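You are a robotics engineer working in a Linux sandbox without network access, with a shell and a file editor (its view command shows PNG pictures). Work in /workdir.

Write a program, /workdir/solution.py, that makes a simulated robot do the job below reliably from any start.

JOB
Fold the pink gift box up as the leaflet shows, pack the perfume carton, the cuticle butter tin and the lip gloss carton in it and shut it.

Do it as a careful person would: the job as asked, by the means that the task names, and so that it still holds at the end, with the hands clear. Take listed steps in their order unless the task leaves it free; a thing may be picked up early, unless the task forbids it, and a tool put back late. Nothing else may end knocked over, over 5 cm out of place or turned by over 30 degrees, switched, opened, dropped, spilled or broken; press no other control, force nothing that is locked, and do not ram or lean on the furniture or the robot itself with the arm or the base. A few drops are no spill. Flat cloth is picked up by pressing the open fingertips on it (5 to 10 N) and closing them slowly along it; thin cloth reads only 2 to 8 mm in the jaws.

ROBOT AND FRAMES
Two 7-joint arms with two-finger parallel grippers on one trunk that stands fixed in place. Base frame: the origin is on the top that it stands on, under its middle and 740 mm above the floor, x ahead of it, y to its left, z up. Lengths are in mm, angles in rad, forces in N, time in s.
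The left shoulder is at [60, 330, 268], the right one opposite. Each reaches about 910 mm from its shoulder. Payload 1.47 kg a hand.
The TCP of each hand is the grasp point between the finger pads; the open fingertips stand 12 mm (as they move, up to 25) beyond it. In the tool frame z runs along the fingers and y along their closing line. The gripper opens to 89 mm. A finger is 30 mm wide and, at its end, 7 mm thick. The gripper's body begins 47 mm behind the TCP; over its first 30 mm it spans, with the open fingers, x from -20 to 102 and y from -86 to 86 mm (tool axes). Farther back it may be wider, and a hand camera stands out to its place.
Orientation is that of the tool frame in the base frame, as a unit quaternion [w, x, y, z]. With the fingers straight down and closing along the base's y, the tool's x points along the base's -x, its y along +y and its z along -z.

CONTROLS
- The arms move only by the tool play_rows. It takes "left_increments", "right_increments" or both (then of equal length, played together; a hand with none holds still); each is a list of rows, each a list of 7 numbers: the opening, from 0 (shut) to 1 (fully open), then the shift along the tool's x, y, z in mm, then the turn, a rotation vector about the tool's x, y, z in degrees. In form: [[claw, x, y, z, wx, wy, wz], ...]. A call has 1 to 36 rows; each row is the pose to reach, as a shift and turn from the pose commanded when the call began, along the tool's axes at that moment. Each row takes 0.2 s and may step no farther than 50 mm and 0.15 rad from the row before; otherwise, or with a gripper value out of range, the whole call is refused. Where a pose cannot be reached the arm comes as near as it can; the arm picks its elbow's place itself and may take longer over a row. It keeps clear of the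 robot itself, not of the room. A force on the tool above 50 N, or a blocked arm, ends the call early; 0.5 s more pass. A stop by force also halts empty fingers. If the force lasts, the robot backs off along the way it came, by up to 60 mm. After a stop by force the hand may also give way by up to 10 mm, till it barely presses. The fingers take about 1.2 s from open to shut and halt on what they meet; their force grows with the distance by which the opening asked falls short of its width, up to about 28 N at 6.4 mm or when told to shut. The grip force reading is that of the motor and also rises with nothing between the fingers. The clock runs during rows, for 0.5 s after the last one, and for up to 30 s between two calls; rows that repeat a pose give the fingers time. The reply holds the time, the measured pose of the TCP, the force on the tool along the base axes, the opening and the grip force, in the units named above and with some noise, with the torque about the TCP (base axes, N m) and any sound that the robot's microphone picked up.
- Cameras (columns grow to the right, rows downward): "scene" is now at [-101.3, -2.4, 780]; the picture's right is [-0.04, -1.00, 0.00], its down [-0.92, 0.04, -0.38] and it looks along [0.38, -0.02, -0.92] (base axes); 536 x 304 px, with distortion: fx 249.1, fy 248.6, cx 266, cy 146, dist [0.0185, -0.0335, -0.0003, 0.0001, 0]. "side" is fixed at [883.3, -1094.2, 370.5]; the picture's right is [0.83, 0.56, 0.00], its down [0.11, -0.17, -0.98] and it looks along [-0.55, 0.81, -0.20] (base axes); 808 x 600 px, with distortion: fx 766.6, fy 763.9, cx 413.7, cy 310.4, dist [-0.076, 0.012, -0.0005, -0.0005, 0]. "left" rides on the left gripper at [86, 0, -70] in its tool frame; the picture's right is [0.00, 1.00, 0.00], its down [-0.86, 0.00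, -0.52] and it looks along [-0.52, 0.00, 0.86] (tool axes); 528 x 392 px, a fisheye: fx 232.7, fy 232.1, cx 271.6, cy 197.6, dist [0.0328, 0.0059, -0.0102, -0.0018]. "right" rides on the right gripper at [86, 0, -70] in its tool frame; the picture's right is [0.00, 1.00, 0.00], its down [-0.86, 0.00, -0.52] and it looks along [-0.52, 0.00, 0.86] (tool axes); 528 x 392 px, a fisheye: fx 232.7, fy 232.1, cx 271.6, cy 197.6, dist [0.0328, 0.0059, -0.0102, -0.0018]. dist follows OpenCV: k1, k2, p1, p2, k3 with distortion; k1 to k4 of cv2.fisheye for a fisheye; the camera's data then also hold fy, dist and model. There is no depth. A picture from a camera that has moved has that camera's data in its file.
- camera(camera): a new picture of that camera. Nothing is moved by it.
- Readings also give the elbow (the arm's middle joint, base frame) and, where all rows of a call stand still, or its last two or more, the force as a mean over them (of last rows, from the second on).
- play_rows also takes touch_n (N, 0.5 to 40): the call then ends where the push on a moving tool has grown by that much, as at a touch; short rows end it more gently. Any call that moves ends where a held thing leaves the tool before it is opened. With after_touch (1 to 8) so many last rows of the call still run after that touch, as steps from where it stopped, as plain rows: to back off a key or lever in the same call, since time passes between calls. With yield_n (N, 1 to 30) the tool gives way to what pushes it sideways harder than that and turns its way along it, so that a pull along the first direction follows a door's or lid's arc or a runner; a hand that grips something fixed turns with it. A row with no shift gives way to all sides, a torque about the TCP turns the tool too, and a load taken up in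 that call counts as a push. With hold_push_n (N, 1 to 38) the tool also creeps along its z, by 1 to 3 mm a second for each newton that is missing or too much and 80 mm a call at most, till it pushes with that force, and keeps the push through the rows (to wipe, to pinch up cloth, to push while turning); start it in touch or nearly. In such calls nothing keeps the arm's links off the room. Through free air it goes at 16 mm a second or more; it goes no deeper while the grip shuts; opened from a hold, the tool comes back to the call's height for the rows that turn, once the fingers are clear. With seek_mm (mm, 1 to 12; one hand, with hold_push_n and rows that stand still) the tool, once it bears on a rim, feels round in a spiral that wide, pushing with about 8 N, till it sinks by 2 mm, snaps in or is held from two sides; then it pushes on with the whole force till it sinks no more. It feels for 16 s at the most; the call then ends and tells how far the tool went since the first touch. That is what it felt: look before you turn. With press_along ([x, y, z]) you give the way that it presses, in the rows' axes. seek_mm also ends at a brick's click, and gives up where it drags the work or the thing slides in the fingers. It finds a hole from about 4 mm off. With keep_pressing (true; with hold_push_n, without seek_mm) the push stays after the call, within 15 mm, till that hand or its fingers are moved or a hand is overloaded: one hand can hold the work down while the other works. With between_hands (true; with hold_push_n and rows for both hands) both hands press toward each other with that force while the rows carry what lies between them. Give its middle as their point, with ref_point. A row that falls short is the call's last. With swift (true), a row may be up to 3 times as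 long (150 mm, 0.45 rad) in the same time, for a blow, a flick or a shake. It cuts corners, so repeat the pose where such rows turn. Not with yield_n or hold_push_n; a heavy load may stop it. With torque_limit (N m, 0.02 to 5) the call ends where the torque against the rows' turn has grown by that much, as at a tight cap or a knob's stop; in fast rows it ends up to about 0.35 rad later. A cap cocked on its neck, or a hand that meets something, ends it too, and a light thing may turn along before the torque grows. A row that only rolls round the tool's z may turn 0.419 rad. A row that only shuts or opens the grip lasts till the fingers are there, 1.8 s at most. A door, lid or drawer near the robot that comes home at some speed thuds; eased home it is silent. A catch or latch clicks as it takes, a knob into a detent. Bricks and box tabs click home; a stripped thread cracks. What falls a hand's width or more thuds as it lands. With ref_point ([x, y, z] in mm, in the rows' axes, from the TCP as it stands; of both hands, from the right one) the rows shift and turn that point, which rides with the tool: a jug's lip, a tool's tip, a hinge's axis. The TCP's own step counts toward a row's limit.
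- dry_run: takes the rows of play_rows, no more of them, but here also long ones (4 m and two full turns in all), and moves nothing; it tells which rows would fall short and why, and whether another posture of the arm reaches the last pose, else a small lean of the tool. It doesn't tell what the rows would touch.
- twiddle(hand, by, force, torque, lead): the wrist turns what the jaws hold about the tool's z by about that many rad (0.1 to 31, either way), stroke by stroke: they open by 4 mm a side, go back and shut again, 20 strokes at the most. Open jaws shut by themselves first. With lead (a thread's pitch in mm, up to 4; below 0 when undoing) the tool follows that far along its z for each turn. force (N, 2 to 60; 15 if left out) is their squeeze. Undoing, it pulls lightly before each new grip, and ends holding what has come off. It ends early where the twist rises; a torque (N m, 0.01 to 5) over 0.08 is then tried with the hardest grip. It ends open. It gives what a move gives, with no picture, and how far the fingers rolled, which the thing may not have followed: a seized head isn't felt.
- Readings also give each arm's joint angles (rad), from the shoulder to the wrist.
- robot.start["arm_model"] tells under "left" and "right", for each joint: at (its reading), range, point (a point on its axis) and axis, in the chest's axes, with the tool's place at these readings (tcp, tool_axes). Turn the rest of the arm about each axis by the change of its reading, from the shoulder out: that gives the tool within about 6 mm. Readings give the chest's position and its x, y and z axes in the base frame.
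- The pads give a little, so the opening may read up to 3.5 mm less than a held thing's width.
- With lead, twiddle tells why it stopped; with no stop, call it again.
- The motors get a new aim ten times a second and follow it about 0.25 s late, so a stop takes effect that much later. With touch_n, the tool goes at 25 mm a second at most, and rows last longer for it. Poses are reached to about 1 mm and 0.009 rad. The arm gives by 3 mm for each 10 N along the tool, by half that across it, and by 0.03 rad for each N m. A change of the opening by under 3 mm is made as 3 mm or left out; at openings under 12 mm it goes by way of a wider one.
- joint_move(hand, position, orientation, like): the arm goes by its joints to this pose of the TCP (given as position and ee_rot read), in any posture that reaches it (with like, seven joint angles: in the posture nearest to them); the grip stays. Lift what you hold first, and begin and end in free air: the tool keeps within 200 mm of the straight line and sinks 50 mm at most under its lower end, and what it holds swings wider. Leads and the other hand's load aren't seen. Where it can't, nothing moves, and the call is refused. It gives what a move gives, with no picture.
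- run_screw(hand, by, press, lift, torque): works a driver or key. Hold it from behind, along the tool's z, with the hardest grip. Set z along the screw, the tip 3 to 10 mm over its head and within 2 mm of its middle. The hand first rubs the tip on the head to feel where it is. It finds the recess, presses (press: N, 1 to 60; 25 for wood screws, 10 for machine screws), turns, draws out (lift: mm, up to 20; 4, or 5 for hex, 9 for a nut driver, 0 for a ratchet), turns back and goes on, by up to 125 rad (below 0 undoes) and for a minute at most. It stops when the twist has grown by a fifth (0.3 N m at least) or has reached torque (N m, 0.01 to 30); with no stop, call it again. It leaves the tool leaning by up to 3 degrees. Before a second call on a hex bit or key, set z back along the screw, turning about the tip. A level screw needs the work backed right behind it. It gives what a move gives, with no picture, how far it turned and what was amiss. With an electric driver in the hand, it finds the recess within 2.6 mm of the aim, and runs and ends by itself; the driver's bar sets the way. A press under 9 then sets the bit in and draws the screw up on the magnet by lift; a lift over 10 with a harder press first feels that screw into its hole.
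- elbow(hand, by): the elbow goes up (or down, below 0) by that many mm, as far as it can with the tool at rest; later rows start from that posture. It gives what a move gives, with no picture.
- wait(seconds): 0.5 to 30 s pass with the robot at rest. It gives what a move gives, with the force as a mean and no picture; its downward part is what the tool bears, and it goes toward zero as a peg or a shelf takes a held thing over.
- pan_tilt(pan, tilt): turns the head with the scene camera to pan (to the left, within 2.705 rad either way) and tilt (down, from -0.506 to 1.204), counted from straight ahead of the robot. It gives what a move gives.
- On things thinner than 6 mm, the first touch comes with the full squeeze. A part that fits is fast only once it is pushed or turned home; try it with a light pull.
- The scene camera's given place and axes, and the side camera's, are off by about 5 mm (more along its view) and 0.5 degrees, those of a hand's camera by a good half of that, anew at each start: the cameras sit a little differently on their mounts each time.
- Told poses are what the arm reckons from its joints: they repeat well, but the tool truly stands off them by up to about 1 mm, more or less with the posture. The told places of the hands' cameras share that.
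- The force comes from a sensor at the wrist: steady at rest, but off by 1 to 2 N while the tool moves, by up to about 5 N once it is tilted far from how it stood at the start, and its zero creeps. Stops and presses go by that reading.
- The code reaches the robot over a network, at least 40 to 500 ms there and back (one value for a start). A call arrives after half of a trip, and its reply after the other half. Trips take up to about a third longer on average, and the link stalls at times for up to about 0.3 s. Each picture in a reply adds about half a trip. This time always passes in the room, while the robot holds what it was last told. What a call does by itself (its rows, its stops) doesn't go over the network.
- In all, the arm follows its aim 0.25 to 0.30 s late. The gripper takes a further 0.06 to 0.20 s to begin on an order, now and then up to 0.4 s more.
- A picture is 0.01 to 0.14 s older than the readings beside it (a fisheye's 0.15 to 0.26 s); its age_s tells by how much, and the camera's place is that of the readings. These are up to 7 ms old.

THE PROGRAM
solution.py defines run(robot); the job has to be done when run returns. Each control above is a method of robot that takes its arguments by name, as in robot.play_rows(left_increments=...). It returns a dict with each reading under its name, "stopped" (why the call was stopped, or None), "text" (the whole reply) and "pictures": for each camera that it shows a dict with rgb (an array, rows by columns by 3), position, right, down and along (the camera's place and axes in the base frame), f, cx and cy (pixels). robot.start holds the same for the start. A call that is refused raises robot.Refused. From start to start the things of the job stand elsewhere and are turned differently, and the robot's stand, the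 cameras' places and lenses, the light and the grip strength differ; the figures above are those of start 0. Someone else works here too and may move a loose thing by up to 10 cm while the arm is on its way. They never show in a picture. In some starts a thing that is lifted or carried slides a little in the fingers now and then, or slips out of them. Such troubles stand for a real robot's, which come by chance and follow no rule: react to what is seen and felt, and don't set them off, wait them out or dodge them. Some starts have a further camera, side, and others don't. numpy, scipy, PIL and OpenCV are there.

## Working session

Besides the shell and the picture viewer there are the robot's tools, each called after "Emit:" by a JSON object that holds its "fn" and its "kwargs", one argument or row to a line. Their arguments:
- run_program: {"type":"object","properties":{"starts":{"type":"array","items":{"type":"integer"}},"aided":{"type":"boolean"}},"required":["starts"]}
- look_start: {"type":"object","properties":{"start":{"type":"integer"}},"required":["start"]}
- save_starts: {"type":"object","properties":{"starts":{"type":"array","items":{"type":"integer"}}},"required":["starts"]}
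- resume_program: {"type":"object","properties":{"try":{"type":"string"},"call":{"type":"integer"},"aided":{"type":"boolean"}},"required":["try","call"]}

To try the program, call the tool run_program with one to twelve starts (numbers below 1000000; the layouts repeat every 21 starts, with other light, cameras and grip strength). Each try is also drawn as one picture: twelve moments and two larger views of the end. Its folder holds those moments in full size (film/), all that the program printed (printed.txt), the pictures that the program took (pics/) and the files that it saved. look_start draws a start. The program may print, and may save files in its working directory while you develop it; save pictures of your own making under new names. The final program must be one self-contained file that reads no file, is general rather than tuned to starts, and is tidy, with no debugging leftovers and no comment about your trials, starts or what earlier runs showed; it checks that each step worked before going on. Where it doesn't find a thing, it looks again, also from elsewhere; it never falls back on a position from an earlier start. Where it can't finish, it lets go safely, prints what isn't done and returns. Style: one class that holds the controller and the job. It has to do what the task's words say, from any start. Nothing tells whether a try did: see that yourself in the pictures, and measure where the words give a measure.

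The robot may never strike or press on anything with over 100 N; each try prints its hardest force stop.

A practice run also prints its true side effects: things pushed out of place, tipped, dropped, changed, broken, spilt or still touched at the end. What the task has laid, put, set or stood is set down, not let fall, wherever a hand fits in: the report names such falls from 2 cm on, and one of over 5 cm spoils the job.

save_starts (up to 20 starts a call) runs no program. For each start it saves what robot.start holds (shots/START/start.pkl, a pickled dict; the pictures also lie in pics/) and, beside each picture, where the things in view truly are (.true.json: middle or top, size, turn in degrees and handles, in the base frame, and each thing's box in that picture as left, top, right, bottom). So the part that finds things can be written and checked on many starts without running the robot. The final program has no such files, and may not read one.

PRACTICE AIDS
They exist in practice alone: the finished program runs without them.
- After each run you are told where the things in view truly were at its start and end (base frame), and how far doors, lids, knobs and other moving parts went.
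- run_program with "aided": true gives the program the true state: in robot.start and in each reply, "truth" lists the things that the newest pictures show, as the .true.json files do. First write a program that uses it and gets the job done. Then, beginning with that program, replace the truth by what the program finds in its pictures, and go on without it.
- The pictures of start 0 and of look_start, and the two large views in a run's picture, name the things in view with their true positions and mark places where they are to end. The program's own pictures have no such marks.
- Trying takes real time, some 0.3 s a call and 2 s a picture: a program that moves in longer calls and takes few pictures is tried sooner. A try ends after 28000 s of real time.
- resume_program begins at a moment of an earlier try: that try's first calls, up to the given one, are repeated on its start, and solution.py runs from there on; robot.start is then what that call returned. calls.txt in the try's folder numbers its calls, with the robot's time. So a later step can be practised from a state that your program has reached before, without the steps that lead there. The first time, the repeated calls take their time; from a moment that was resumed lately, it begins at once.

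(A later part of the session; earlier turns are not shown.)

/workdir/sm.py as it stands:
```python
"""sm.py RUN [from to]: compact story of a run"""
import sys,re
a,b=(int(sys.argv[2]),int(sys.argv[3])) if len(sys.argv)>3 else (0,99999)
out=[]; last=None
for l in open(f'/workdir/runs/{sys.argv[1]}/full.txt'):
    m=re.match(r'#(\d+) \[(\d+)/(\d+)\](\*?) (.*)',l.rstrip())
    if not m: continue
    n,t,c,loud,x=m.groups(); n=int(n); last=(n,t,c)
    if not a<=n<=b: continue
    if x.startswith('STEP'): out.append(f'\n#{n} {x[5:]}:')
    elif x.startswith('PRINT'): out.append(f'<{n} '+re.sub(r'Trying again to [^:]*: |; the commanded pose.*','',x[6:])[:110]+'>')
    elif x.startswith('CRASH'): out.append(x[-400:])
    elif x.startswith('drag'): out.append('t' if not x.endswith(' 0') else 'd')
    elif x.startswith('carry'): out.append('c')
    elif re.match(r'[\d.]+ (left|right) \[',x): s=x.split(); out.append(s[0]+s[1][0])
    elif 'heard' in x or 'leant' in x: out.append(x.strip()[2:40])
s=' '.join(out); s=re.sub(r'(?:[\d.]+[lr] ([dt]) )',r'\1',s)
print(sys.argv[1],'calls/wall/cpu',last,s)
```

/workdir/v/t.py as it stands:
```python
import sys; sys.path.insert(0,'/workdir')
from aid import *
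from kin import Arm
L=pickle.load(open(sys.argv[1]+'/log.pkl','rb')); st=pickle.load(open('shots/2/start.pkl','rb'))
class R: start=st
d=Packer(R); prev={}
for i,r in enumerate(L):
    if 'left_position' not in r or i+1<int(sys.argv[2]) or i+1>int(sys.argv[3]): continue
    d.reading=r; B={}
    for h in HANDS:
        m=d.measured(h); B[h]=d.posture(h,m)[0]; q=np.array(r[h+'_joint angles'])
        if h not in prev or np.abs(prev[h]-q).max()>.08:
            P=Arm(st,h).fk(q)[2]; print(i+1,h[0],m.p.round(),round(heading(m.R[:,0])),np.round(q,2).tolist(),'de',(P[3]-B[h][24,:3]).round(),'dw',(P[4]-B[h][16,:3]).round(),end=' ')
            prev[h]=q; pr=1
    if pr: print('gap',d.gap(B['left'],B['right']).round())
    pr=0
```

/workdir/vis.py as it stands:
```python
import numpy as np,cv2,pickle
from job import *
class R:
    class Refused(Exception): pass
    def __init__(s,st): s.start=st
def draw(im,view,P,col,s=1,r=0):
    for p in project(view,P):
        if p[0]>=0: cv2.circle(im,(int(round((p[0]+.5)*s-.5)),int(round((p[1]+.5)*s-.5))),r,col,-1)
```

```bash
cd /workdir && sed -n 330,650p src/e_job.py
```

```text
        outer = self.folds['outer', side]
        creased = side in self.creased and outer > 30
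        caging = self.caging(side) if outer < 30 else []
        raising = [] if creased else self.raising(side, 44 if caging else outer)
        rolling = self.rolling(side, outer if creased else 50)
        hold = tip_at((-side * 90, 0, 34), aim(-Y, (0, -14)), 40.) if self.locked else self.ear_hold(-side)
        way, hand = self.prepare([dict(work=caging + raising + rolling, hold=hold)])
        self.take_places(hand, way['work'][0], way['hold'])
        self.expect({'front': (None, 5), 'back': (None, 8), 'lid': (None, 5), ('outer', side): (55, 20), ('top', side): (50, 20),
                     ('inner', side): (30, 20), **{(ear, end): (None, 5) for ear in ('front ear', 'back ear') for end in (1, -1)}})
        if self.locked:
            self.clamp(OTHER[hand], -side)
        else:
            self.square_walls(OTHER[hand], -side, hold)
        clicks = self.clicks
        if caging:
            self.follow(hand, caging, step=12)
            self.note('caged')
        if not creased:
            self.follow(hand, raising[:2], step=20)
            zero, felt = self.force(hand), []
            self.follow(hand, raising[2:], step=12)
            self.note('raised')
            sag = self.give(hand) @ turn(Z, self.place[2]) @ [side * .3, 0, 1]
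            for u, z, lean, force in ((86, 73, 15, 8), (85, 71, 13, 14), (83, 68, 6, 18), (81, 65, 0, 14)):
                self.move(hand, shifted(placed(self.over_side(side, u, z, lean), self.place), -sag * force), step=2, rest=1)
                self.note('ridge', self.local(self.measured(hand).p + self.measured(hand).R[:, 2] * reach(0), self.place))
                felt.append(self.force(hand)[2] - zero[2])
            if max(felt) < 4:
                raise Blocked('the side flap did not come up')
            self.wait(6)
            self.creased.add(side)
            self.follow(hand, [self.over_side(side, 100, 95, 20), self.over_side(side, 150, 135, 40)], step=20)
            self.note('off')
            self.follow(hand, rolling[:1], rest=3)
        zero = self.force(hand)
        self.follow(hand, rolling[1:], step=5, rest=1)
        self.note('rolled')
        self.grip(hand, 0)
        self.note('shut', self.reading[hand + '_opening'])
        self.load(hand, np.zeros(3), zero)
        self.note('centred', self.reading[hand + '_opening'], self.local(self.measured(hand).p + self.measured(hand).R[:, 2] * reach(0), self.place))
        if not 6.5 < self.measured(hand).o < 13:
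            raise Blocked('the side walls did not close over the ears')
        self.move(hand, *[self.goal[hand]._replace(o=opening) for opening in (13, 13, 13, 20)], rest=1)
        self.note('open')
        self.move(hand, backed(self.goal[hand], 70), step=20)
        ridge = self.over_side(side, 88.5, 76, 0)
        self.follow(hand, [ridge], rest=5)
        self.note('above')
        self.press(hand, 28)
        self.note('pressed')
        if self.clicks > clicks:
            self.lock(side)
        self.withdraw(hand, 70)
        self.let_up(OTHER[hand])

    def lock(self, side):
        """Note that a side's tabs have clicked home, which holds its walls and ears square."""
        self.locked.add(side)
        for name, angle in ((('outer', side), 92), (('top', side), 92), (('inner', side), 86), (('front ear', side), 90),
                            (('back ear', side), 90), ('front', 89), ('back', 89)):
            self.folds[name], self.doubts[name] = angle, 2

    @staticmethod
    def grasp(present, pitch, tilt=0):
        """The hand on a present, in a frame under its middle with x along its length."""
        return tip_at((0, 0, 3.5 + 15 * sin(pitch)), aim(X, (pitch, tilt)), present.width)

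    def way_in(self, present, pitch, side):
        """Poses of the box frame that take a present down into the box, the camera toward the front."""
        grasp, tip, poses = self.grasp(present, pitch), max(pitch - 21, 0), []
        for u, v, height, tilt, twist in present.way:
            R = turn(Y, -tilt * np.sign(u) * side) @ turn(Z, twist * side - 90) @ turn(Y, -tip)
            height += CARD + present.width / 2 * sin(tilt) + present.length / 2 * sin(tip)
            poses.append(Pose([side * u, v, height] + R @ grasp.p, R @ grasp.R, 0))
        return poses

    def pick_plan(self, name, hand, pitch):
        """Cost of the best grip of one hand on a present, and that grip in the present's frame."""
        present, place = PRESENTS[name], self.presents[name]
        angles = grid(np.arange(0, 360, 15 if present.length == present.width else 180), (0, -7, 7, -13, 13))
        options = [placed(shifted(self.grasp(present, pitch, tilt), Z * 4)._replace(o=present.width + 16), (0, 0, by))
                   for by, tilt, _ in angles]
        grips = self.stack([placed(option, place) for option in options])
        cost, balls = self.arm_cost(hand, grips, tray=False)
        cost = np.maximum(cost, self.arm_cost(hand, backed(grips, 100))[0]) + (angles[:, 1] / 11) ** 2
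        if self.lies_within(name, 0):
            cost += shortfall(self.gap(balls, self.card(0)), 0, 5)
        fingers = grips.p[:, None] + grid((-15, 0, 15), np.array([-1, 1]) * (present.width / 2 + 14)) @ np.swapaxes(grips.R, 1, 2)
        for other in set(self.presents) - {name}:
            beyond = abs(self.local(fingers, self.presents[other])[..., :2]) - np.array(PRESENTS[other][:2]) / 2
            cost += shortfall(beyond.max(-1).min(-1), 8, 8)
        return cost.min(), options[cost.argmin()]

    def pick_up(self, name, hand, grip, then):
        """Check from just above a present that it is still there, feel for what it lies on, grip it and lift it."""
        planned = self.presents[name]
        self.travel(hand, placed(backed(grip, 100), planned), [placed(grip, planned), *then])
        there = self.sight(name, self.view(hand), planned, 15)
        self.hints[name] = seen = self.presents.pop(name)
        if not there:
            raise Blocked(f'the {name} is not where it was')
        grip = placed(grip, np.r_[seen[:2], planned[2] + wrap(2 * (seen[2] - planned[2])) / 2])
        self.move(hand, backed(grip, 35), rest=1)
        if not self.move(hand, grip, shifted(grip, -Z * 12), step=3, touch_n=3) or self.goal[hand].p[2] > grip.p[2] + 6:
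            raise Blocked(f'the fingers did not come down beside the {name}')
        self.move(hand, shifted(self.goal[hand], Z * 3.5), rest=1)
        self.picked = (hand, self.goal[hand])
        self.busy.add(hand)
        self.grip(hand, 0)
        self.note('grip', self.reading[hand + '_opening'], self.picked[1].p - grip.p)
        self.move(hand, shifted(self.goal[hand], Z * 15), shifted(backed(self.goal[hand], 40), Z * 15), step=15, rest=2)
        self.check_grip(hand)

    def check_grip(self, hand):
        if self.measured(hand).o < 10:
            self.picked = None
            raise Blocked('the present is not between the fingers')

    def set_down(self, hand):
        """Lower the present until it is borne, and let go of it."""
        self.move(hand, shifted(self.goal[hand], -Z * 16), step=1.5, touch_n=3)
        self.note('down', self.local(self.goal[hand].p, self.place), self.reading[hand + '_opening'])
        self.grip(hand, self.measured(hand).o + 6)
        self.picked = None
        self.withdraw(hand, 90)

    def pack(self, name):
        present, ways = PRESENTS[name], []
        for pitch, side in itertools.product((12, 21, 30), self.packing_sides):
            extra = {hand: self.pick_plan(name, hand, pitch)[0] + pitch / 100 for hand in HANDS}
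            work = [pose._replace(o=present.width) for pose in self.way_in(present, pitch, side)]
            ways.append(dict(work=work, extra=extra, pitch=pitch, side=side, tag=(pitch, side, extra)))
        way, hand = self.prepare(ways) if not self.lies_within(name, 0) else self.rate(ways, (), self.place[None])[1][0]
        poses = self.way_in(present, way['pitch'], way['side'])
        self.pick_up(name, hand, self.pick_plan(name, hand, way['pitch'])[1], [placed(pose, self.place) for pose in poses])
        self.travel(hand, placed(poses[0], self.place))
        self.check_grip(hand)
        self.confirm(hand)
        # A touch well down in the box is the floor or another present. Higher up, it is the rim.
        if self.follow(hand, poses[1:], step=12, touch_n=7) and self.goal[hand].p[2] > poses[-1].p[2] + 32:
            raise Blocked(f'the {name} does not go into the box')
        self.packing_sides = (way['side'],)
        self.hints[name] = np.r_[self.goal[hand].p[:2], self.place[2] + 90]
        self.set_down(hand)

    def lies_within(self, name, margin):
        """Whether a present is in the box, so far from the front and the side walls."""
        outline = self.local(rim(present_shape(PRESENTS[name])[0], lying()(self.presents[name])), self.place)
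        return abs(outline[:, 0]).max() < 89 - margin and -56 + margin < outline[:, 1].min() and outline[:, 1].max() < 62

    def crease_tuck(self):
        """Press the tuck flap's edge down toward the lid's hinge, so that the flap folds and the lid stays."""
        ways = []
        for side, camera in itertools.product((1, -1), (-Y, Y)):
            sweep = []
            for angle in np.linspace(self.folds['tuck'], 146, 12):
                lid = np.interp(angle, (self.folds['tuck'], 90), (self.folds['lid'], -20))
                turned, shift = panel_frames({**self.folds, 'lid': lid, 'tuck': angle})['tuck']
                edge, face = np.array([(0, 278, 1.5), (0, 261.4, 0)]) @ turned.T + shift
                sweep.append(tip_at((side * 45, edge[1] + 1.6, max(edge[2], face[2]) + .5), aim(camera)))
            ways += [dict(work=[shifted(sweep[0], Z * 25), *sweep], hold=hold) for hold in self.far_holds(side)]
        way, hand = self.prepare(ways, [{'lid': -30}])
        self.take_places(hand, way['work'][0], way['hold'])
        self.expect({'tuck': (88, 10), 'lid': (None, 8)})
        self.follow(hand, way['work'][1:], step=12)
        self.note('tuck')
        self.wait(8)
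        self.follow(hand, way['work'][:2:-1], step=30)
        self.let_up(OTHER[hand])

    def fold_wing(self, side):
        """Turn a wing of the lid in as far as it goes, so that it springs back to nearly square."""
        wing, sweep = ('wing', side), []
        for angle in np.linspace(self.folds[wing] - 28, 156, 13):
            part = np.clip((angle - 10) / 134, 0, 1)
            R = aim((side, -.6 * part), (side * (40 - 10 * part), 18 - 43 * part))
            sweep.append(self.behind(wing, (side * 120, 158), R, {wing: angle}))
        entry = shifted(sweep[0], [side * 30, 15, 40])
        way, hand = self.prepare([dict(work=[entry, *sweep], hold=hold) for hold in self.far_holds(side)])
        self.take_places(hand, entry, way['hold'])
        self.expect({wing: (89, 10), 'lid': (None, 5), 'tuck': (None, 5)})
        self.ease(hand, sweep[0])
        self.follow(hand, sweep[1:], step=20)
        self.note('wing')
        self.wait(8)
        self.follow(hand, sweep[:4:-1], step=20)
        self.withdraw(hand, 70)
        self.let_up(OTHER[hand])

    def shut_lid(self):
        """Straddle the lid's upper crease: one finger brings the lid down and the other steers the tuck flap in."""
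        keys = ((self.folds['lid'] - 7, 18, 78), (0, 20, 78), (18, 20, 78), (30, 20, 76), (36, 21, 66), (42, 26, (92, 32)),
                (46, 30, (102, 34)), (50, 34, (110, 36)), (54, 38, (111, 38)), (58, 42, (110, 38)), (62, 42, (108, 35)),
                (66, 42, (104, 30)), (71, 39, 54), (76, 34, 58), (83, 26, 60), (91, 16, 60))
        ways = []
        for side in (1, -1):
            sweep = []
            for lid, behind, tuck in keys:
                steered = isinstance(tuck, tuple)
                frames = panel_frames({**self.folds, 'back': 90, 'lid': lid, 'tuck': tuck[0] if steered else 88})
                rear = frames['lid'][0] @ [-side * 15, 221.4 - behind, 0] + frames['lid'][1]
                front = frames['tuck'][0] @ [-side * 15, 221.4 + tuck[1], 0] + frames['tuck'][1] if steered else rear - Y * tuck
                across = rear - front
                R = aim(-side * X, (0, -np.degrees(np.arctan2(across[2], across[1]))))
                sweep.append(tip_at((rear + front) / 2, R, np.linalg.norm(across)))
            ways += [dict(work=[shifted(sweep[0], Z * 45), *sweep], tag=(side, v),
                          hold=tip_at((side * 102, v, 62.5), aim(side * X, (side * 25, 0)))) for v in (-10,)]
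        way, hand = self.prepare(ways)
        self.take_places(hand, way['work'][0], way['hold'], 20)
        self.expect({'lid': (90, 10), 'tuck': (90, 8), **{('wing', side): (None, 5) for side in (1, -1)}})
        self.ease(hand, way['work'][1])
        for k, pose in enumerate(way['work'][2:]):
            self.follow(hand, [pose], step=8, rest=1)
            self.note('shut', keys[k + 1][0], self.reading[hand + '_gripper_force'])
        self.wait(4)
        self.withdraw(hand, 50)
        self.note('released')
        self.let_up(OTHER[hand])

    def press_lid(self):
        """Press the lid's front edge home."""
        way, hand = self.prepare([dict(work=[tip_at((0, -38, 100), aim(camera)), tip_at((0, -38, 62), aim(camera))])
                                  for camera in (X, -X, Y, -Y)])
        self.travel(hand, placed(shifted(way['work'][0], Z * 20), self.place))
        self.confirm(hand)
        self.expect({'lid': (91, 8)})
        self.follow(hand, way['work'], step=8, touch_n=12)
        self.move(hand, self.goal[hand], rest=8, hold_push_n=12)
        self.note('pressed', self.measured(hand).p[2] - reach(0))
        self.withdraw(hand, 70)

    # ---- The job

    def let_go(self):
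        """Bring both hands clear, the one that holds the box last. A present in the hand goes back where it lay."""
        if self.picked:
            hand, pose = self.picked
            with contextlib.suppress(Blocked):
                self.withdraw(hand, 50)
                self.busy.add(hand)
                self.travel(hand, shifted(backed(pose, 40), Z * 25)._replace(o=0))
                self.move(hand, shifted(pose, Z * 8)._replace(o=0), step=12, touch_n=5)
                self.set_down(hand)
        loaded = set(self.picked[:1] if self.picked else ())
        for hand in sorted(set(HANDS) - loaded, key=lambda hand: hand in self.busy):
            with contextlib.suppress(Blocked):
                if self.measured(hand).p[2] < 230:
                    self.let_up(hand)
        self.busy = loaded

    def ensure(self, what, done, step, *arguments):
        """Do a step, and look, until it is done."""
        self.shunned, self.balked = [], Counter()
        for _ in range(5):
            if done():
                return
            self.note('step', what)
            try:
                step(*arguments)
            except Blocked as trouble:
                print(f'Trying again to {what}: {trouble}')
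                self.shunned.append(self.place)
                self.let_go()
            self.look()
        if not done():
            raise Failed(f'could not {what}')

    def bend(self, what, crease, angle, step, *arguments):
        self.ensure(what, lambda: self.folds[crease] > angle, step, *arguments)

    def fold_tray(self):
        self.bend('fold the front wall up', 'front', 74, self.fold_front)
        self.bend('bend the tuck flap', 'tuck', 14, self.lift_tuck)
        self.bend('fold the back wall up', 'back', 72, self.fold_back)
        for side, (wall, ear) in itertools.product((1, -1), ((-1, 'front ear'), (1, 'back ear'))):
            self.bend(f'turn a {ear} in', (ear, side), 68, self.fold_ear, side, wall)
        for side in (-1, 1):
            self.ensure('bend a side flap', lambda: sum(self.folds[part, side] for part in ('outer', 'top', 'inner')) > 18,
                        self.lift_side, side)
            self.ensure('roll a side wall in', lambda: side in self.locked, self.roll_side, side)
            self.ensure('tip the lid back', lambda: self.folds['lid'] < -7, self.tip_lid_back)

    def pack_presents(self):
        def packed(name):
            if name not in self.presents:
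                self.locate(name)
            return self.lies_within(name, 8)  # The lid's flaps need room along the walls.
        for _ in range(2):  # The second time round shows whether packing one has shoved another.
            for name in PRESENTS:
                self.ensure(f'pack the {name}', functools.partial(packed, name), self.pack, name)
            self.presents, self.hints = {}, dict.fromkeys(PRESENTS, self.place)

    def fold_lid(self):
        self.bend('fold the tuck flap', 'tuck', 76, self.crease_tuck)
        for side in (1, -1):
            self.bend('fold a wing of the lid', ('wing', side), 82, self.fold_wing, side)
        self.bend('bring the lid down', 'lid', 66, self.shut_lid)
        self.bend('press the lid home', 'lid', 87, self.press_lid)

    def work(self):
        stages = [('find the things', self.survey), ('fold the box up', self.fold_tray),
                  ('pack the presents', self.pack_presents), ('shut the box', self.fold_lid)]
        try:
            while stages:
                stages[0][1]()
                stages.pop(0)
        except (Failed, Blocked) as trouble:
            print(f'Stopped: {trouble}. Not done: {", ".join(what for what, _ in stages)}.')
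            self.let_go()
        else:
            print('The box is folded, packed and shut.')


def run(robot):
    Packer(robot).work()
```

```bash
cd /workdir && cat src/a_base.py src/a_c_class.py src/b_move.py
```

```text
"""Folds the pink gift box, packs the three presents and shuts the lid.

Box frame: u runs along the floor's long side, v from the front wall to the lid, z up. Lengths are in mm and
angles in degrees. Every step is a set of hand poses in that frame; a planner picks the hands and the place on
the table where the step can be done, and the box is looked at before and after it.
"""
import contextlib
import functools
import itertools
import re
from collections import Counter, namedtuple

import cv2
import numpy as np
from scipy.linalg import block_diag
from scipy.ndimage import grey_erosion, map_coordinates
from scipy.spatial.transform import Rotation

Pose = namedtuple('Pose', 'p R o')  # TCP position, tool axes, opening
Solid = namedtuple('Solid', 'thickness points outs plates')
Fit = namedtuple('Fit', 'state mounts covariance share latest count')  # shares of the outline in sight that were found

X, Y, Z = np.eye(3)
HANDS = ('left', 'right')
CAMERAS = (*HANDS, 'scene')
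OTHER = {'left': 'right', 'right': 'left'}
SHOULDER = {'left': np.array([60., 330, 268]), 'right': np.array([60., -330, 268])}
UPPER_ARM, FOREARM, WRIST_BACK, WRIST_ASIDE = 297.7, 351.2, 247., 76.
OPEN = 88.7
CARD = 3.
LEAFLET = (420., 152., 265.)  # width, depth and height of the leaning board
TABLE, TRAY = (1220., 810.), (240., 130.)
EDGE_NOISE, MODEL_NOISE = 1.3, 1.2  # how far a seen edge may be off, in pixels, and a reckoned one, in mm

# The presents: their size and their way into the box. Each station of that way has the present's u and v, its height
# over the floor, its tilt toward the box's middle and its twist.
Present = namedtuple('Present', 'length width height way')
PRESENTS = {
    'perfume carton': Present(70, 36, 18, ((-24, 0, 80, 8, 0), (-26, 2, 14, 12, 0), (-30, 6, 4, 14, 0), (-52, 10, 3, 15, 0))),
    'cuticle butter tin': Present(47, 47, 17, ((17, 6, 80, 3, 0), (18, 14, 14, 3, 0), (18, 16, 4, 3, 0), (3, 22, 3, 0, 0))),
    'lip gloss carton': Present(95, 20, 17, ((14, -4, 80, 4, 45), (14, -4, 29, 4, 45), (36, 0, 29, 10, 0), (54, 0, 26, 14, 0),
                                             (54, 2, 4, 14, 0), (55, 9, 3, 14, 0))),
}

# Spots where open fingertips press on the flat blank to drag it, and to twist it (on small panels, which turn
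# easily), and the share of the fingertips' way and turn that the blank follows.
DRAG_SPOTS = np.array([(0, 0, 0), (0, 85, 0), (0, 160, 0)], float)
TWIST_SPOTS = np.array([(u, v, 0) for u in (114, -114) for v in (130, 42, -42)], float)
DRAG_SHARE, TWIST_SHARE = .65, .34

# Places (x, y, yaw) of the box that the planner tries, and the cost from which it takes them all to be equally bad.
STEPS, LATTICE, CEILING = np.array([20., 20, 15]), (36, 51), 12.
PLACES = np.indices((*LATTICE, 24)).reshape(3, -1).T * STEPS + [-60, -500, 0]

# Balls (x, y, z, radius) round the camera post, and round the room that an arm takes up over its own foot.
POST = np.array([(0, 0, 25, 52), (60, 0, 100, 32), (0, 0, 100, 40), (-85, 0, 100, 40)]
                + [(15 - .23 * z, 0, z, 30) for z in range(160, 800, 55)], float)
COLUMN = {hand: np.array([(*SHOULDER[hand][:2], z, 62 if z < 200 else 100) for z in range(30, 600, 70)])
          for hand in HANDS}

# The least and the ample clearance of an arm, each with the shortfall that costs 1: to the walls, the leaflet, the
# post, its own foot, the other arm's foot and the tray, and on its way also to the table, the box, the other hand and its arm.
CLEARANCES = np.array([(14, 3, 55, 45), (30, 15, 90, 90), (25, 11, 75, 75), (45, 10, 75, 75), (30, 15, 90, 90), (15, 8, 0, 90),
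                       (45, 10, 0, 90), (25, 10, 0, 90), (30, 10, 70, 75), (55, 10, 95, 75)], float)


def _panels():
    """Panels of the blank, parents first: name -> (parent, point on the crease, way out from it, outline)."""
    def span(u, v0, v1):
        return [(-u, v0), (u, v0), (u, v1), (-u, v1)]
    panels = {
        'floor': (None, (0, 0), (0, 0), span(93.3, -54, 54)),
        'front': ('floor', (0, -54), (0, -1), span(90, -117, -54)),
        'back': ('floor', (0, 54), (0, 1), span(90, 54, 117)),
        'lid': ('back', (0, 117), (0, 1), span(82, 117, 221.4)),
        'tuck': ('lid', (0, 221.4), (0, 1), span(82, 221.4, 278)),
    }
    ear = [(90, 57), (139, 57), (139, 98), (120, 113), (90, 113)]
    sides = {
        'front ear': ('front', 90, [(u, -v) for u, v in ear]),
        'back ear': ('back', 90, ear),
        'outer': ('floor', 93.3, [(93.3, -54), (156.3, -54), (156.3, 54), (93.3, 54)]),
        'top': ('outer', 156.3, [(156.3, -51), (163.3, -51), (163.3, 51), (156.3, 51)]),
        'inner': ('top', 163.3, [(163.3, -51), (225, -48), (225, 48), (163.3, 51)]),
        'wing': ('lid', 82, [(82, 120), (103, 128), (124, 148), (139, 175), (139, 198), (82, 217)]),
    }
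    for side in (1, -1):
        for name, (parent, crease, outline) in sides.items():
            parent = (parent, side) if parent in sides else parent
            panels[name, side] = (parent, (side * crease, 0), (side, 0), [(side * u, v) for u, v in outline])
    return panels


PANELS = _panels()
CREASES = list(PANELS)[1:]


class Failed(Exception):
    """The job cannot go on."""


class Blocked(Exception):
    """A move did not get where it was meant to."""


def dot(a, b):
    return np.einsum('...i,...i', a, b)


def cross(a, b):
    a, b = np.asarray(a), np.asarray(b)
    return a.take((1, 2, 0), -1) * b.take((2, 0, 1), -1) - a.take((2, 0, 1), -1) * b.take((1, 2, 0), -1)


def unit(v):
    v = np.asarray(v, float)
    return v / np.sqrt(dot(v, v) + 1e-18)[..., None]


def wrap(angle):
    return (angle + 180) % 360 - 180


def heading(v):
    return np.degrees(np.arctan2(v[..., 1], v[..., 0]))


def cos(angle):
    return np.cos(np.radians(angle))


def sin(angle):
    return np.sin(np.radians(angle))


def turn(axis, angle):
    """Matrix that turns about an axis, for one angle or for many."""
    skew, angle = cross(np.eye(3), unit(axis)), np.asarray(angle)[..., None, None]
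    return np.eye(3) + sin(angle) * skew + (1 - cos(angle)) * skew @ skew


def shortfall(value, wanted, scale):
    """Cost that grows as a clearance falls below what is wanted."""
    return (np.maximum(np.subtract(wanted, value), 0) / scale) ** 2


def risk(gap, wanted):
    """Cost of a gap: slight where it is ample, and steep below what is wanted."""
    return shortfall(gap, wanted, wanted / 2) + shortfall(gap, 3 * wanted, 3 * wanted)


def crowding(room, enough=np.inf):
    """Cost of the clearances in CLEARANCES' order. None needs to be more than `enough`."""
    least, steep, ample, gentle = CLEARANCES[:room.shape[-1]].T
    return (shortfall(room, np.minimum(least, enough), steep) + shortfall(room, np.minimum(ample, enough), gentle)).sum(-1)


def nearness(places, others, distance, angle):
    """For each place, about how many of the others lie within a distance and an angle of it."""
    apart = places[:, None] - np.reshape(others, (-1, 3))
    return np.exp(-np.sum((apart[..., :2] / distance) ** 2, -1) - (wrap(apart[..., 2]) / angle) ** 2).sum(1)


def aim(camera, lean=(0, 0)):
    """Axes of a tool that points down with its camera toward `camera`, its rear end leaning toward u and v."""
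    z = -unit([np.tan(np.radians(lean[0])), np.tan(np.radians(lean[1])), 1])
    x = np.array([camera[0], camera[1], 0.])
    x = unit(x - z * (x @ z))
    return np.column_stack([x, cross(z, x), z])


def reach(opening):
    """How far the fingertips stand beyond the TCP."""
    return np.sqrt(55 ** 2 - (opening / 2 - 8.9) ** 2) - 29.7


def tip_at(point, R, opening=0., x=0., y=0.):
    """Pose that brings the spot (x, y) of the fingertips' plane to `point`."""
    return Pose(np.asarray(point, float) - R @ [x, y, reach(opening)], R, opening)


def shifted(pose, by):
    return pose._replace(p=pose.p + by)


def backed(pose, distance):
    """A pose drawn back along its fingers."""
    return shifted(pose, -pose.R[..., 2] * distance)


def placed(pose, place):
    """A pose of the box frame in the base frame, for one place (x, y, yaw) of the box or for many."""
    place = np.asarray(place, float)
    B = turn(Z, place[..., 2])
    return Pose(B @ pose.p + place * [1, 1, 0], B @ pose.R, pose.o)


def spread(points, place):
    """Points of the box frame in the base frame, for one place of the box or for many."""
    place = np.asarray(place, float)
    return points @ np.swapaxes(turn(Z, place[..., 2]), -1, -2) + (place * [1, 1, 0])[..., None, :]


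def slid(places, spot, shift, twist):
    """Places of the box after it has been shifted, and twisted about one of its spots."""
    twisted = places + Z * twist
    return twisted + shift + (spread(spot[None], places) - spread(spot[None], twisted))[..., 0, :]


def panel_frames(folds):
    """Turn and shift that take each panel from the flat blank to its place at these crease angles."""
    frames = {None: (np.eye(3), np.zeros(3))}
    for name, (parent, crease, out, _) in PANELS.items():
        R, t = frames[parent]
        angle = folds.get(name, 0)
        if angle:
            hinge, fold = np.array([*crease, CARD / 2]), turn(cross([*out, 0], Z), angle)
            R, t = R @ fold, t + R @ (hinge - fold @ hinge)
        frames[name] = (R, t)
    return frames


def box_points(folds):
    """Corners, edge middles and middles of all panels."""
    points = []
    for name, (R, t) in panel_frames(folds).items():
        if name:
            corners = np.array([(u, v, CARD / 2) for u, v in PANELS[name][3]])
            points.append(np.vstack([corners, (corners + np.roll(corners, 1, 0)) / 2, corners.mean(0)]) @ R.T + t)
    points = np.vstack(points)
    return points[np.unique(np.round(points / 18), axis=0, return_index=True)[1]]


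class Packer:
    def __init__(self, robot):
        self.robot = robot
        self.reading = robot.start
        self.goal = {hand: self.measured(hand) for hand in HANDS}
        self.busy = set()  # hands that hold something
        self.folds = dict.fromkeys(PANELS, 0.)
        self.place = self.table = self.leaflet = self.tray = None
        self.presents, self.hints = {}, {}  # name -> where it has been seen, and where it should be once it has been handled
        self.picked = None  # the hand that has a present, and the pose in which it took it
        self.packing_sides = (1, -1)
        self.creased, self.locked = set(), set()  # sides whose ridge has been bent, and whose tabs are home
        self.clicks = 0
        self.anchor = None  # tells the box's place from the pose of a hand that has clamped it
        self.shunned = []  # places of the box where the present step has gone wrong
        self.balked = Counter()  # how often in that step a hand, or a grip on the front wall, has found no way to the box
        self.caution = 0  # further room to leave round the arms, once one of them has brushed something
        self.doubts = {}  # crease -> by how much its angle may be off until the next look
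        self.mounts = np.zeros(6 * len(CAMERAS))  # shift and turn of each camera on its mount
        self.mount_doubt = np.diag(np.repeat([3, .4, 3, .4, 6, .6], 3) ** 2)
        self.lenses = {}  # each hand's camera in the frame of its tool
        for hand in HANDS:
            view, tool = self.view(hand, robot.start['pictures'][hand]), self.goal[hand]
            self.lenses[hand] = {**view, 'position': (view['told'] - tool.p) @ tool.R, 'axes': tool.R.T @ view['axes']}

    # ---- Moving the hands

    def measured(self, hand):
        w, x, y, z = self.reading[hand + '_ee_rot']
        return Pose(np.array(self.reading[hand + '_position']), Rotation.from_quat([x, y, z, w]).as_matrix(),
                    min(self.reading[hand + '_opening'], OPEN))

    def force(self, hand):
        return np.array(self.reading[hand + '_wrist_force'])

    def call(self, control, **arguments):
        try:
            reply = getattr(self.robot, control)(**arguments)
        except self.robot.Refused as refusal:
            raise Blocked(str(refusal))
        if 'left_position' in reply:
            self.reading = reply
        self.clicks += str(reply.get('heard')).count('click')
        self.caution = min(self.caution + 5 * ('leant on' in reply['text']), 20)
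        return reply

    def wait(self, seconds):
        self.call('wait', seconds=seconds)

    def move(self, hand, *poses, step=40., rest=0, **options):
        """Go through poses of the base frame. Returns why the move stopped early, or None."""
        rows, last = [], self.goal[hand]
        for pose in poses:
            swing = Rotation.from_matrix(last.R.T @ pose.R).as_rotvec()
            count = int(np.ceil(max(np.linalg.norm(pose.p - last.p) / step, np.linalg.norm(swing) / .13, 1e-3)))
            rows += [Pose(last.p + (pose.p - last.p) * part, last.R @ Rotation.from_rotvec(swing * part).as_matrix(),
                          pose.o) for part in np.arange(1, count + 1) / count]
            last = pose
        rows += [last] * rest
        while rows:
            stopped, done = self.play(hand, rows[:36], options)
            if stopped and 'held thing' not in stopped:
                return stopped
            rows = rows[done:]
            if stopped and rows:
                return self.move(hand, *rows, step=step, **options)
        return None

    def play(self, hand, rows, options):
        """Play one call's rows and keep track of the pose that the arm is then commanded to."""
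        start = self.goal[hand]
        increments = [[row.o / OPEN, *start.R.T @ (row.p - start.p),
                       *np.degrees(Rotation.from_matrix(start.R.T @ row.R).as_rotvec())] for row in rows]
        reply = self.call('play_rows', **{hand + '_increments': np.array(increments).tolist()}, **options)
        stopped, now = reply['stopped'], self.measured(hand)
        short = 'out of reach' in reply['text']
        touched = bool(stopped) and 'as much as was asked' in stopped
        row = re.match(r'stopped in row (\d+)', stopped or '')
        if touched and row and 'hold_push_n' not in options:
            before, after = ([start] + rows)[int(row[1]) - 1:int(row[1]) + 1]
            way = unit(after.p - before.p)
            self.goal[hand] = after._replace(p=before.p + way * ((now.p - before.p) @ way))
        elif stopped or short:
            self.goal[hand] = now._replace(o=rows[int(row[1]) - 1].o if row else rows[-1].o)
        else:
            self.goal[hand] = rows[-1]._replace(p=now.p) if 'hold_push_n' in options else rows[-1]
        if short or stopped and not touched and 'held thing' not in stopped:
            raise Blocked(stopped or f'the {hand} hand fell short')
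        return stopped, int(row[1]) if row else len(rows)

    def settle(self, hand):
        """In free air the commanded pose is taken to be the measured one, so that small errors do not add up."""
        self.goal[hand] = self.measured(hand)._replace(o=self.goal[hand].o)

    def grip(self, hand, opening):
        self.move(hand, self.goal[hand]._replace(o=opening), rest=1)

    def follow(self, hand, poses, **options):
        """Go through poses of the box frame."""
        if self.anchor:
            self.place = self.anchor()
        return self.move(hand, *(placed(pose, self.place) for pose in poses), **options)

    def touch(self, hand, way, force=2.5):
        """Move slowly by `way` until the hand touches something."""
        if not self.move(hand, shifted(self.goal[hand], way), step=1.5, touch_n=force):
            raise Blocked(f'the {hand} hand found nothing to touch')

    def give(self, hand):
        """Matrix that turns a force on the tool into the distance by which the arm gives."""
        out = unit((self.goal[hand].p - SHOULDER[hand]) * [1, 1, 0])
        axes = np.column_stack([out, cross(Z, out), Z])
        return axes @ np.linalg.inv([[1.9, 0, -1], [0, 1.9, 0], [-1, 0, 2.8]]) @ axes.T

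    def load(self, hand, wanted, zero):
        """Press on what the hand touches until the force on it is `wanted` more than `zero`."""
        for _ in range(3):
            missing = wanted + zero - self.force(hand)
            if np.linalg.norm(missing) < 2:
                break
            self.move(hand, shifted(self.goal[hand], -.85 * self.give(hand) @ missing), step=4, rest=1)

    def press(self, hand, force):
        """Come down on what is under the fingertips and keep pressing on it."""
        self.touch(hand, -Z * 18)
        way = unit(-self.give(hand) @ Z)
        self.busy.add(hand)
        self.move(hand, self.goal[hand], rest=10, hold_push_n=float(force * -way[2]), keep_pressing=True,
                  press_along=(self.goal[hand].R.T @ way).tolist())

    def withdraw(self, hand, distance=75.):
        """Draw the hand back along its fingers."""
        self.move(hand, backed(self.goal[hand], distance), rest=1)
        self.settle(hand)
        self.busy.discard(hand)

    def travel(self, hand, pose, then=(), places=None):
        """Go through free air to a pose of the base frame.

        The other hand, if it is free, first makes room for that way, for the poses that follow and for the box at
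        the places that they take it to.
        """
        other = OTHER[hand]
        if other not in self.busy:
            arms = self.posture(hand, self.stack([pose, *then, *self.route(hand, pose, None, 3)[0]]))[0]
            needed = np.vstack([*arms[:1 + len(then)], *([] if places is None else [self.card(0, places[::2])])])
            if min(self.gap(balls, self.arm(other)) for balls in (needed, *arms)) < 75:
                self.stand_aside(other, needed, np.vstack(arms))
            if self.gap(arms[:1 + len(then)], self.arm(other)).min() < 25:
                raise Blocked(f'the {other} arm cannot make room')
        self.fly(hand, *self.route(hand, pose, self.measured(other)))

    def square_up(self, hand):
        """The upper arm's roll drifts from move to move. Bring it back to the posture that the planner reckons with."""
        joints = np.array(self.reading[hand + '_joint angles'])
        if abs(joints[2]) > .3 and self.arm_cost(hand, self.measured(hand))[0] < 3:
            joints[[0, 2]] += np.array([1, -1]) * joints[2]
            with contextlib.suppress(Blocked):
                self.call('joint_move', hand=hand, position=self.reading[hand + '_position'],
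                          orientation=self.reading[hand + '_ee_rot'], like=joints.tolist())
            self.settle(hand)
            self.note('square', hand, joints, self.reading[hand + '_joint angles'])

    def fly(self, hand, route, cost):
        self.note('plan', 'route', hand, float(cost))
        if cost > 9:
            raise Blocked(f'there is no free way for the {hand} hand')
        self.move(hand, *route, step=25 if self.picked else 45, rest=1)
        self.settle(hand)
        self.square_up(hand)
        if np.linalg.norm(self.goal[hand].p - route[-1].p) > .7:
            self.move(hand, route[-1], rest=1)
            self.settle(hand)
```

```bash
cd /workdir && python sm.py 079_start50; python sm.py 079_start55; python sm.py 079_start44; cat t.py t2.py
```

```text
079_start50 calls/wall/cpu (614, '2232', '265') 
#34 fold the front wall up: tdt1.1r 
#97 bend the tuck flap: 56.3l c 0.1l 
#132 fold the back wall up: 14.3l c 0.1l 
#173 turn a front ear in: 27.2l c 0.4l 
#214 turn a back ear in: 0.2l 
#237 turn a front ear in: 24.3l c 0.0r 
#277 turn a back ear in: 150.4l c 0.2r 
#317 bend a side flap: 259.6r c 0.9r 
#364 roll a side wall in: 114.5r c 0.5r 
#436 roll a side wall in: 0.2r 
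#474 roll a side wall in: 0.2r 
#518 roll a side wall in: 0.1r 
#565 roll a side wall in: 0.1r <614 Stopped: could not roll a side wall in. Not done: fold the box up, pack the presents, shut the box.>
079_start55 calls/wall/cpu (650, '2049', '244') 
#34 fold the front wall up: dtddd0.7l 
#113 bend the tuck flap: 76.8r c <116 the right arm cannot make room> 
#119 bend the tuck flap: 81.1r c 2.2r c 
#156 fold the back wall up: 21.7r c 0.0r 
#197 turn a front ear in: 38.8l c 0.0l <222 something is in the way of the left hand> 
#236 turn a back ear in: 153.6r c 0.3r 
#285 turn a front ear in: 22.9r c 0.4r 
#329 turn a back ear in: 0.4r 
#355 bend a side flap: 149.1r c 0.7r 
#402 roll a side wall in: 676.4r c 0.3r 
#471 roll a side wall in: 0.3r 
#510 roll a side wall in: 0.7r 
#555 roll a side wall in: 1.0r c 0.2r 
#604 roll a side wall in: 0.2r <650 Stopped: could not roll a side wall in. Not done: fold the box up, pack the presents, shut the box.>
079_start44 calls/wall/cpu (861, '2504', '241') 
#31 fold the front wall up: ttttddddt1.2l 
#151 bend the tuck flap: 81.0r c 0.1r 
#189 fold the back wall up: 10.4r c 2.0r c 
#229 turn a front ear in: 992.1r c 0.2l 
#268 turn a back ear in: 176.8r c 0.7l 
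#306 turn a front ear in: 13.9r c 0.7r 
#345 turn a back ear in: 11.6r c 0.3r 
#388 bend a side flap: 1.7r c 0.4r 
#428 roll a side wall in: 8.0r c 0.6r heard: click, click 
#485 tip the lid back: 2.4l c 0.2r 
#519 bend a side flap: 112.6r c 0.5l 
#557 roll a side wall in: 14.1l c 5.0l c 2.6l c heard: click, click 
#625 pack the perfume carton: 0.6r 
#647 pack the cuticle butter tin: 0.5r 
#666 pack the lip gloss carton: 0.7r 
#704 fold the tuck flap: 35.3r c 0.1r 
#740 fold a wing of the lid: 146.6r c 1.1l 
#773 fold a wing of the lid: 16.0r c 0.3r 
#808 bring the lid down: 31.0r c 0.9r <861 The box is folded, packed and shut.>
from sights import *
from vis import draw
E=pickle.load(open('v/sights.pkl','rb'))
ims=[]
for a in sys.argv[1:]:
    nm,s,n=a.split(':'); n=int(n)
    e=[e for e in E if e['run'].endswith(str(s)) and e['n']==n][0]; d,v=setup(e); name=[k for k in PRESENTS if k[0]==nm][0]
    t=e["true"][name]; d.sight(name,v,e["centre"][name],220 if len(e["true"])>1 else 15); p=d.last[2]; shape,frames=present_shape(PRESENTS[name])
    a=cv2.resize(v['rgb'],None,fx=2,fy=2,interpolation=cv2.INTER_CUBIC); b=cv2.resize((np.dstack([v['maps']['edge']*200]*2+[v['maps'][name]*200])).astype(np.uint8),None,fx=2,fy=2)
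    draw(a,v,rim(shape,frames(t[:3])),(0,255,0),2,1); draw(a,v,rim(shape,frames(p)),(255,0,0),2,1)
    c=project(v,np.r_[p[:2],20][None])[0].astype(int)*2; x,y=np.clip(c[0]-105,0,1056-210),np.clip(c[1]-100,0,784-200)
    ims.append(np.hstack([a[y:y+200,x:x+210],b[y:y+200,x:x+210]]))
ims+=[0*ims[0]]*(-len(ims)%3)
Image.fromarray(np.vstack([np.hstack(ims[k:k+3]) for k in range(0,len(ims),3)])).save('v/t.png')
from sights import *
import warnings; warnings.simplefilter('ignore')
np.set_printoptions(precision=1,suppress=True)
E=pickle.load(open('v/sights.pkl','rb')); R=[]
for e in E:
    d,v=setup(e)
    for name,t in e['true'].items():
        ok=d.sight(name,v,e['centre'][name],15 if len(e['true'])==1 else 220); _,_,p,sc,ed,ti,ri,_=d.last; top=rim(present_shape(PRESENTS[name])[0],present_shape(PRESENTS[name])[1](t[:3]))
        err=np.r_[p[:2]-t[:2],wrap(2*(p[2]-t[2]))/2*(name[0]!='c')]
        R.append(dict(k=name[0],ok=ok,sc=sc,ed=ed.mean(),sh=np.mean(ed>.5),n=len(ed)/len(top),ti=ti.mean(),ri=ri.mean(),e=np.hypot(*err[:2]),y=err[2],id=f"{e['run'][-2:]}:{e['n']}",vis=d.unhidden(v,top).mean(),single=len(e['true'])==1))
pickle.dump(R,open('v/R.pkl','wb'))
f=lambda x:'[%s sc%.2f ed%.2f sh%.2f n%.2f t%.2f r%.2f e%.0f]'%tuple(x[k] for k in 'id sc ed sh n ti ri e'.split())
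for k in 'pcl':
    r=[x for x in R if x['k']==k]; acc=[x for x in r if x['ok']]; print(k,len(r),'visible',sum(x['vis']>.6 for x in r),'accepted',len(acc),'err pct',np.percentile([x['e'] for x in acc],(50,90,100)),'yaw',np.percentile([abs(x['y']) for x in acc],(50,90,100)),'single',np.array([x['e'] for x in r if x['single']]))
    print(' missed:',*[f(x) for x in r if x['vis']>.6 and not x['ok']])
    print(' wrong:',*[f(x) for x in acc if x['e']>4])
    print(' weakest:',*[f(x) for x in sorted(acc,key=lambda x:x['ed']) if x['e']<=4][:4])
    print(' near false:',*[f(x) for x in sorted(r,key=lambda x:-x['ed']) if x['e']>30 and x['n']>.5 and not x['ok']][:3])
```

```bash
cd /workdir && export OMP_NUM_THREADS=1 && sed -i "s|vis=d.unhidden(v,top).mean(),|vis=d.unhidden(v,top).mean(),el=np.degrees(np.arcsin(unit(v['position']-top.mean(0))[2])),ds=np.linalg.norm(v['position']-top.mean(0)),inb=t[5],|; s|e%.0f\]'%tuple(x\[k\] for k in 'id sc ed sh n ti ri e'|e%.0f el%.0f d%.0f b%d]'%tuple(x[k] for k in 'id sc ed sh n ti ri e el ds inb'|" t2.py && time python t2.py
```

```text
p 106 visible 74 accepted 72 err pct [1.6 2.9 7.7] yaw [0.5 1.  2. ] single [1.4 7.7 1.2 0.9 2.2 0.7 1.3 1.3 2.4]
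 missed: [51:636 sc0.93 ed0.62 sh0.62 n0.59 t0.98 r0.25 e396 el47 d251 b1] [54:654 sc0.46 ed0.37 sh0.25 n0.59 t0.61 r0.33 e131 el59 d208 b1]
 wrong: [44:629 sc1.32 ed0.85 sh1.00 n1.00 t0.95 r0.00 e8 el43 d215 b0]
 weakest: [42:627 sc1.20 ed0.78 sh0.87 n1.00 t0.85 r0.00 e3 el59 d340 b1] [42:629 sc1.19 ed0.79 sh0.96 n1.00 t0.79 r0.00 e3 el67 d320 b1] [42:630 sc1.19 ed0.80 sh0.96 n1.00 t0.79 r0.00 e2 el67 d320 b1] [42:606 sc1.15 ed0.81 sh1.00 n1.00 t0.67 r0.00 e3 el47 d194 b1]
 near false: [51:618 sc0.71 ed0.66 sh0.84 n0.94 t0.10 r0.02 e122 el56 d214 b1] [58:722 sc1.01 ed0.66 sh0.65 n1.00 t0.79 r0.06 e219 el17 d599 b1] [44:695 sc0.66 ed0.66 sh0.89 n1.00 t0.00 r0.00 e88 el65 d233 b1]
c 105 visible 69 accepted 69 err pct [1.4 2.3 5.1] yaw [0. 0. 0.] single [1.4 0.9 1.2 1.  2.1 1.3 0.8 2.4]
 missed:
 wrong: [51:543 sc1.23 ed0.73 sh1.00 n0.81 t1.00 r0.00 e5 el50 d397 b0]
 weakest: [42:592 sc1.22 ed0.72 sh1.00 n1.00 t0.99 r0.00 e1 el52 d200 b0] [42:570 sc1.14 ed0.74 sh1.00 n1.00 t0.81 r0.00 e2 el68 d188 b0] [21:581 sc1.03 ed0.74 sh1.00 n1.00 t0.58 r0.00 e3 el69 d190 b0] [47:574 sc1.23 ed0.74 sh1.00 n1.00 t1.00 r0.00 e1 el44 d201 b0]
 near false: [45:746 sc0.79 ed0.76 sh0.88 n1.00 t0.07 r0.01 e291 el35 d305 b1] [58:717 sc0.74 ed0.74 sh0.89 n0.56 t0.00 r0.00 e194 el30 d595 b0] [58:695 sc0.73 ed0.73 sh0.88 n1.00 t0.00 r0.00 e208 el19 d559 b0]
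l 103 visible 63 accepted 62 err pct [ 1.4  4.8 22.5] yaw [ 0.5  1.  15. ] single [1.7 0.6 1.2 1.1 0.8 1.9]
 missed: [42:606 sc0.91 ed0.71 sh1.00 n1.00 t0.89 r0.35 e31 el16 d526 b0] [45:736 sc1.04 ed0.64 sh0.71 n0.90 t0.85 r0.04 e22 el36 d413 b0] [21:602 sc0.93 ed0.68 sh0.91 n1.00 t0.95 r0.32 e27 el15 d553 b0]
 wrong: [44:647 sc1.19 ed0.75 sh0.94 n0.88 t1.00 r0.08 e17 el34 d449 b0] [45:743 sc1.21 ed0.74 sh1.00 n0.66 t0.93 r0.01 e10 el46 d527 b0] [51:618 sc0.96 ed0.75 sh0.91 n0.78 t0.44 r0.01 e21 el73 d188 b1] [52:692 sc1.07 ed0.78 sh0.95 n0.74 t0.57 r0.00 e22 el72 d186 b1] [52:709 sc1.07 ed0.72 sh0.85 n0.71 t0.71 r0.00 e13 el50 d325 b1] [54:647 sc1.22 ed0.75 sh0.96 n0.93 t0.98 r0.03 e5 el22 d466 b0] [54:667 sc1.22 ed0.77 sh1.00 n0.78 t0.90 r0.00 e7 el51 d228 b0] [58:717 sc1.15 ed0.79 sh1.00 n0.86 t0.72 r0.00 e4 el37 d499 b0]
 weakest: [51:644 sc1.12 ed0.66 sh1.00 n0.57 t0.92 r0.00 e1 el68 d275 b1] [51:623 sc0.95 ed0.67 sh1.00 n1.00 t0.60 r0.00 e2 el74 d193 b1] [42:630 sc1.19 ed0.71 sh1.00 n0.86 t0.95 r0.00 e2 el79 d300 b1] [44:688 sc1.21 ed0.72 sh1.00 n0.97 t1.00 r0.00 e1 el76 d313 b1]
 near false: [47:568 sc0.74 ed0.74 sh0.81 n1.00 t0.00 r0.00 e267 el35 d522 b0] [42:606 sc0.91 ed0.71 sh1.00 n1.00 t0.89 r0.35 e31 el16 d526 b0] [45:737 sc0.71 ed0.71 sh0.83 n0.81 t0.00 r0.00 e219 el29 d692 b0]
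real	0m23.282s
user	0m22.581s
sys	0m0.616s
```

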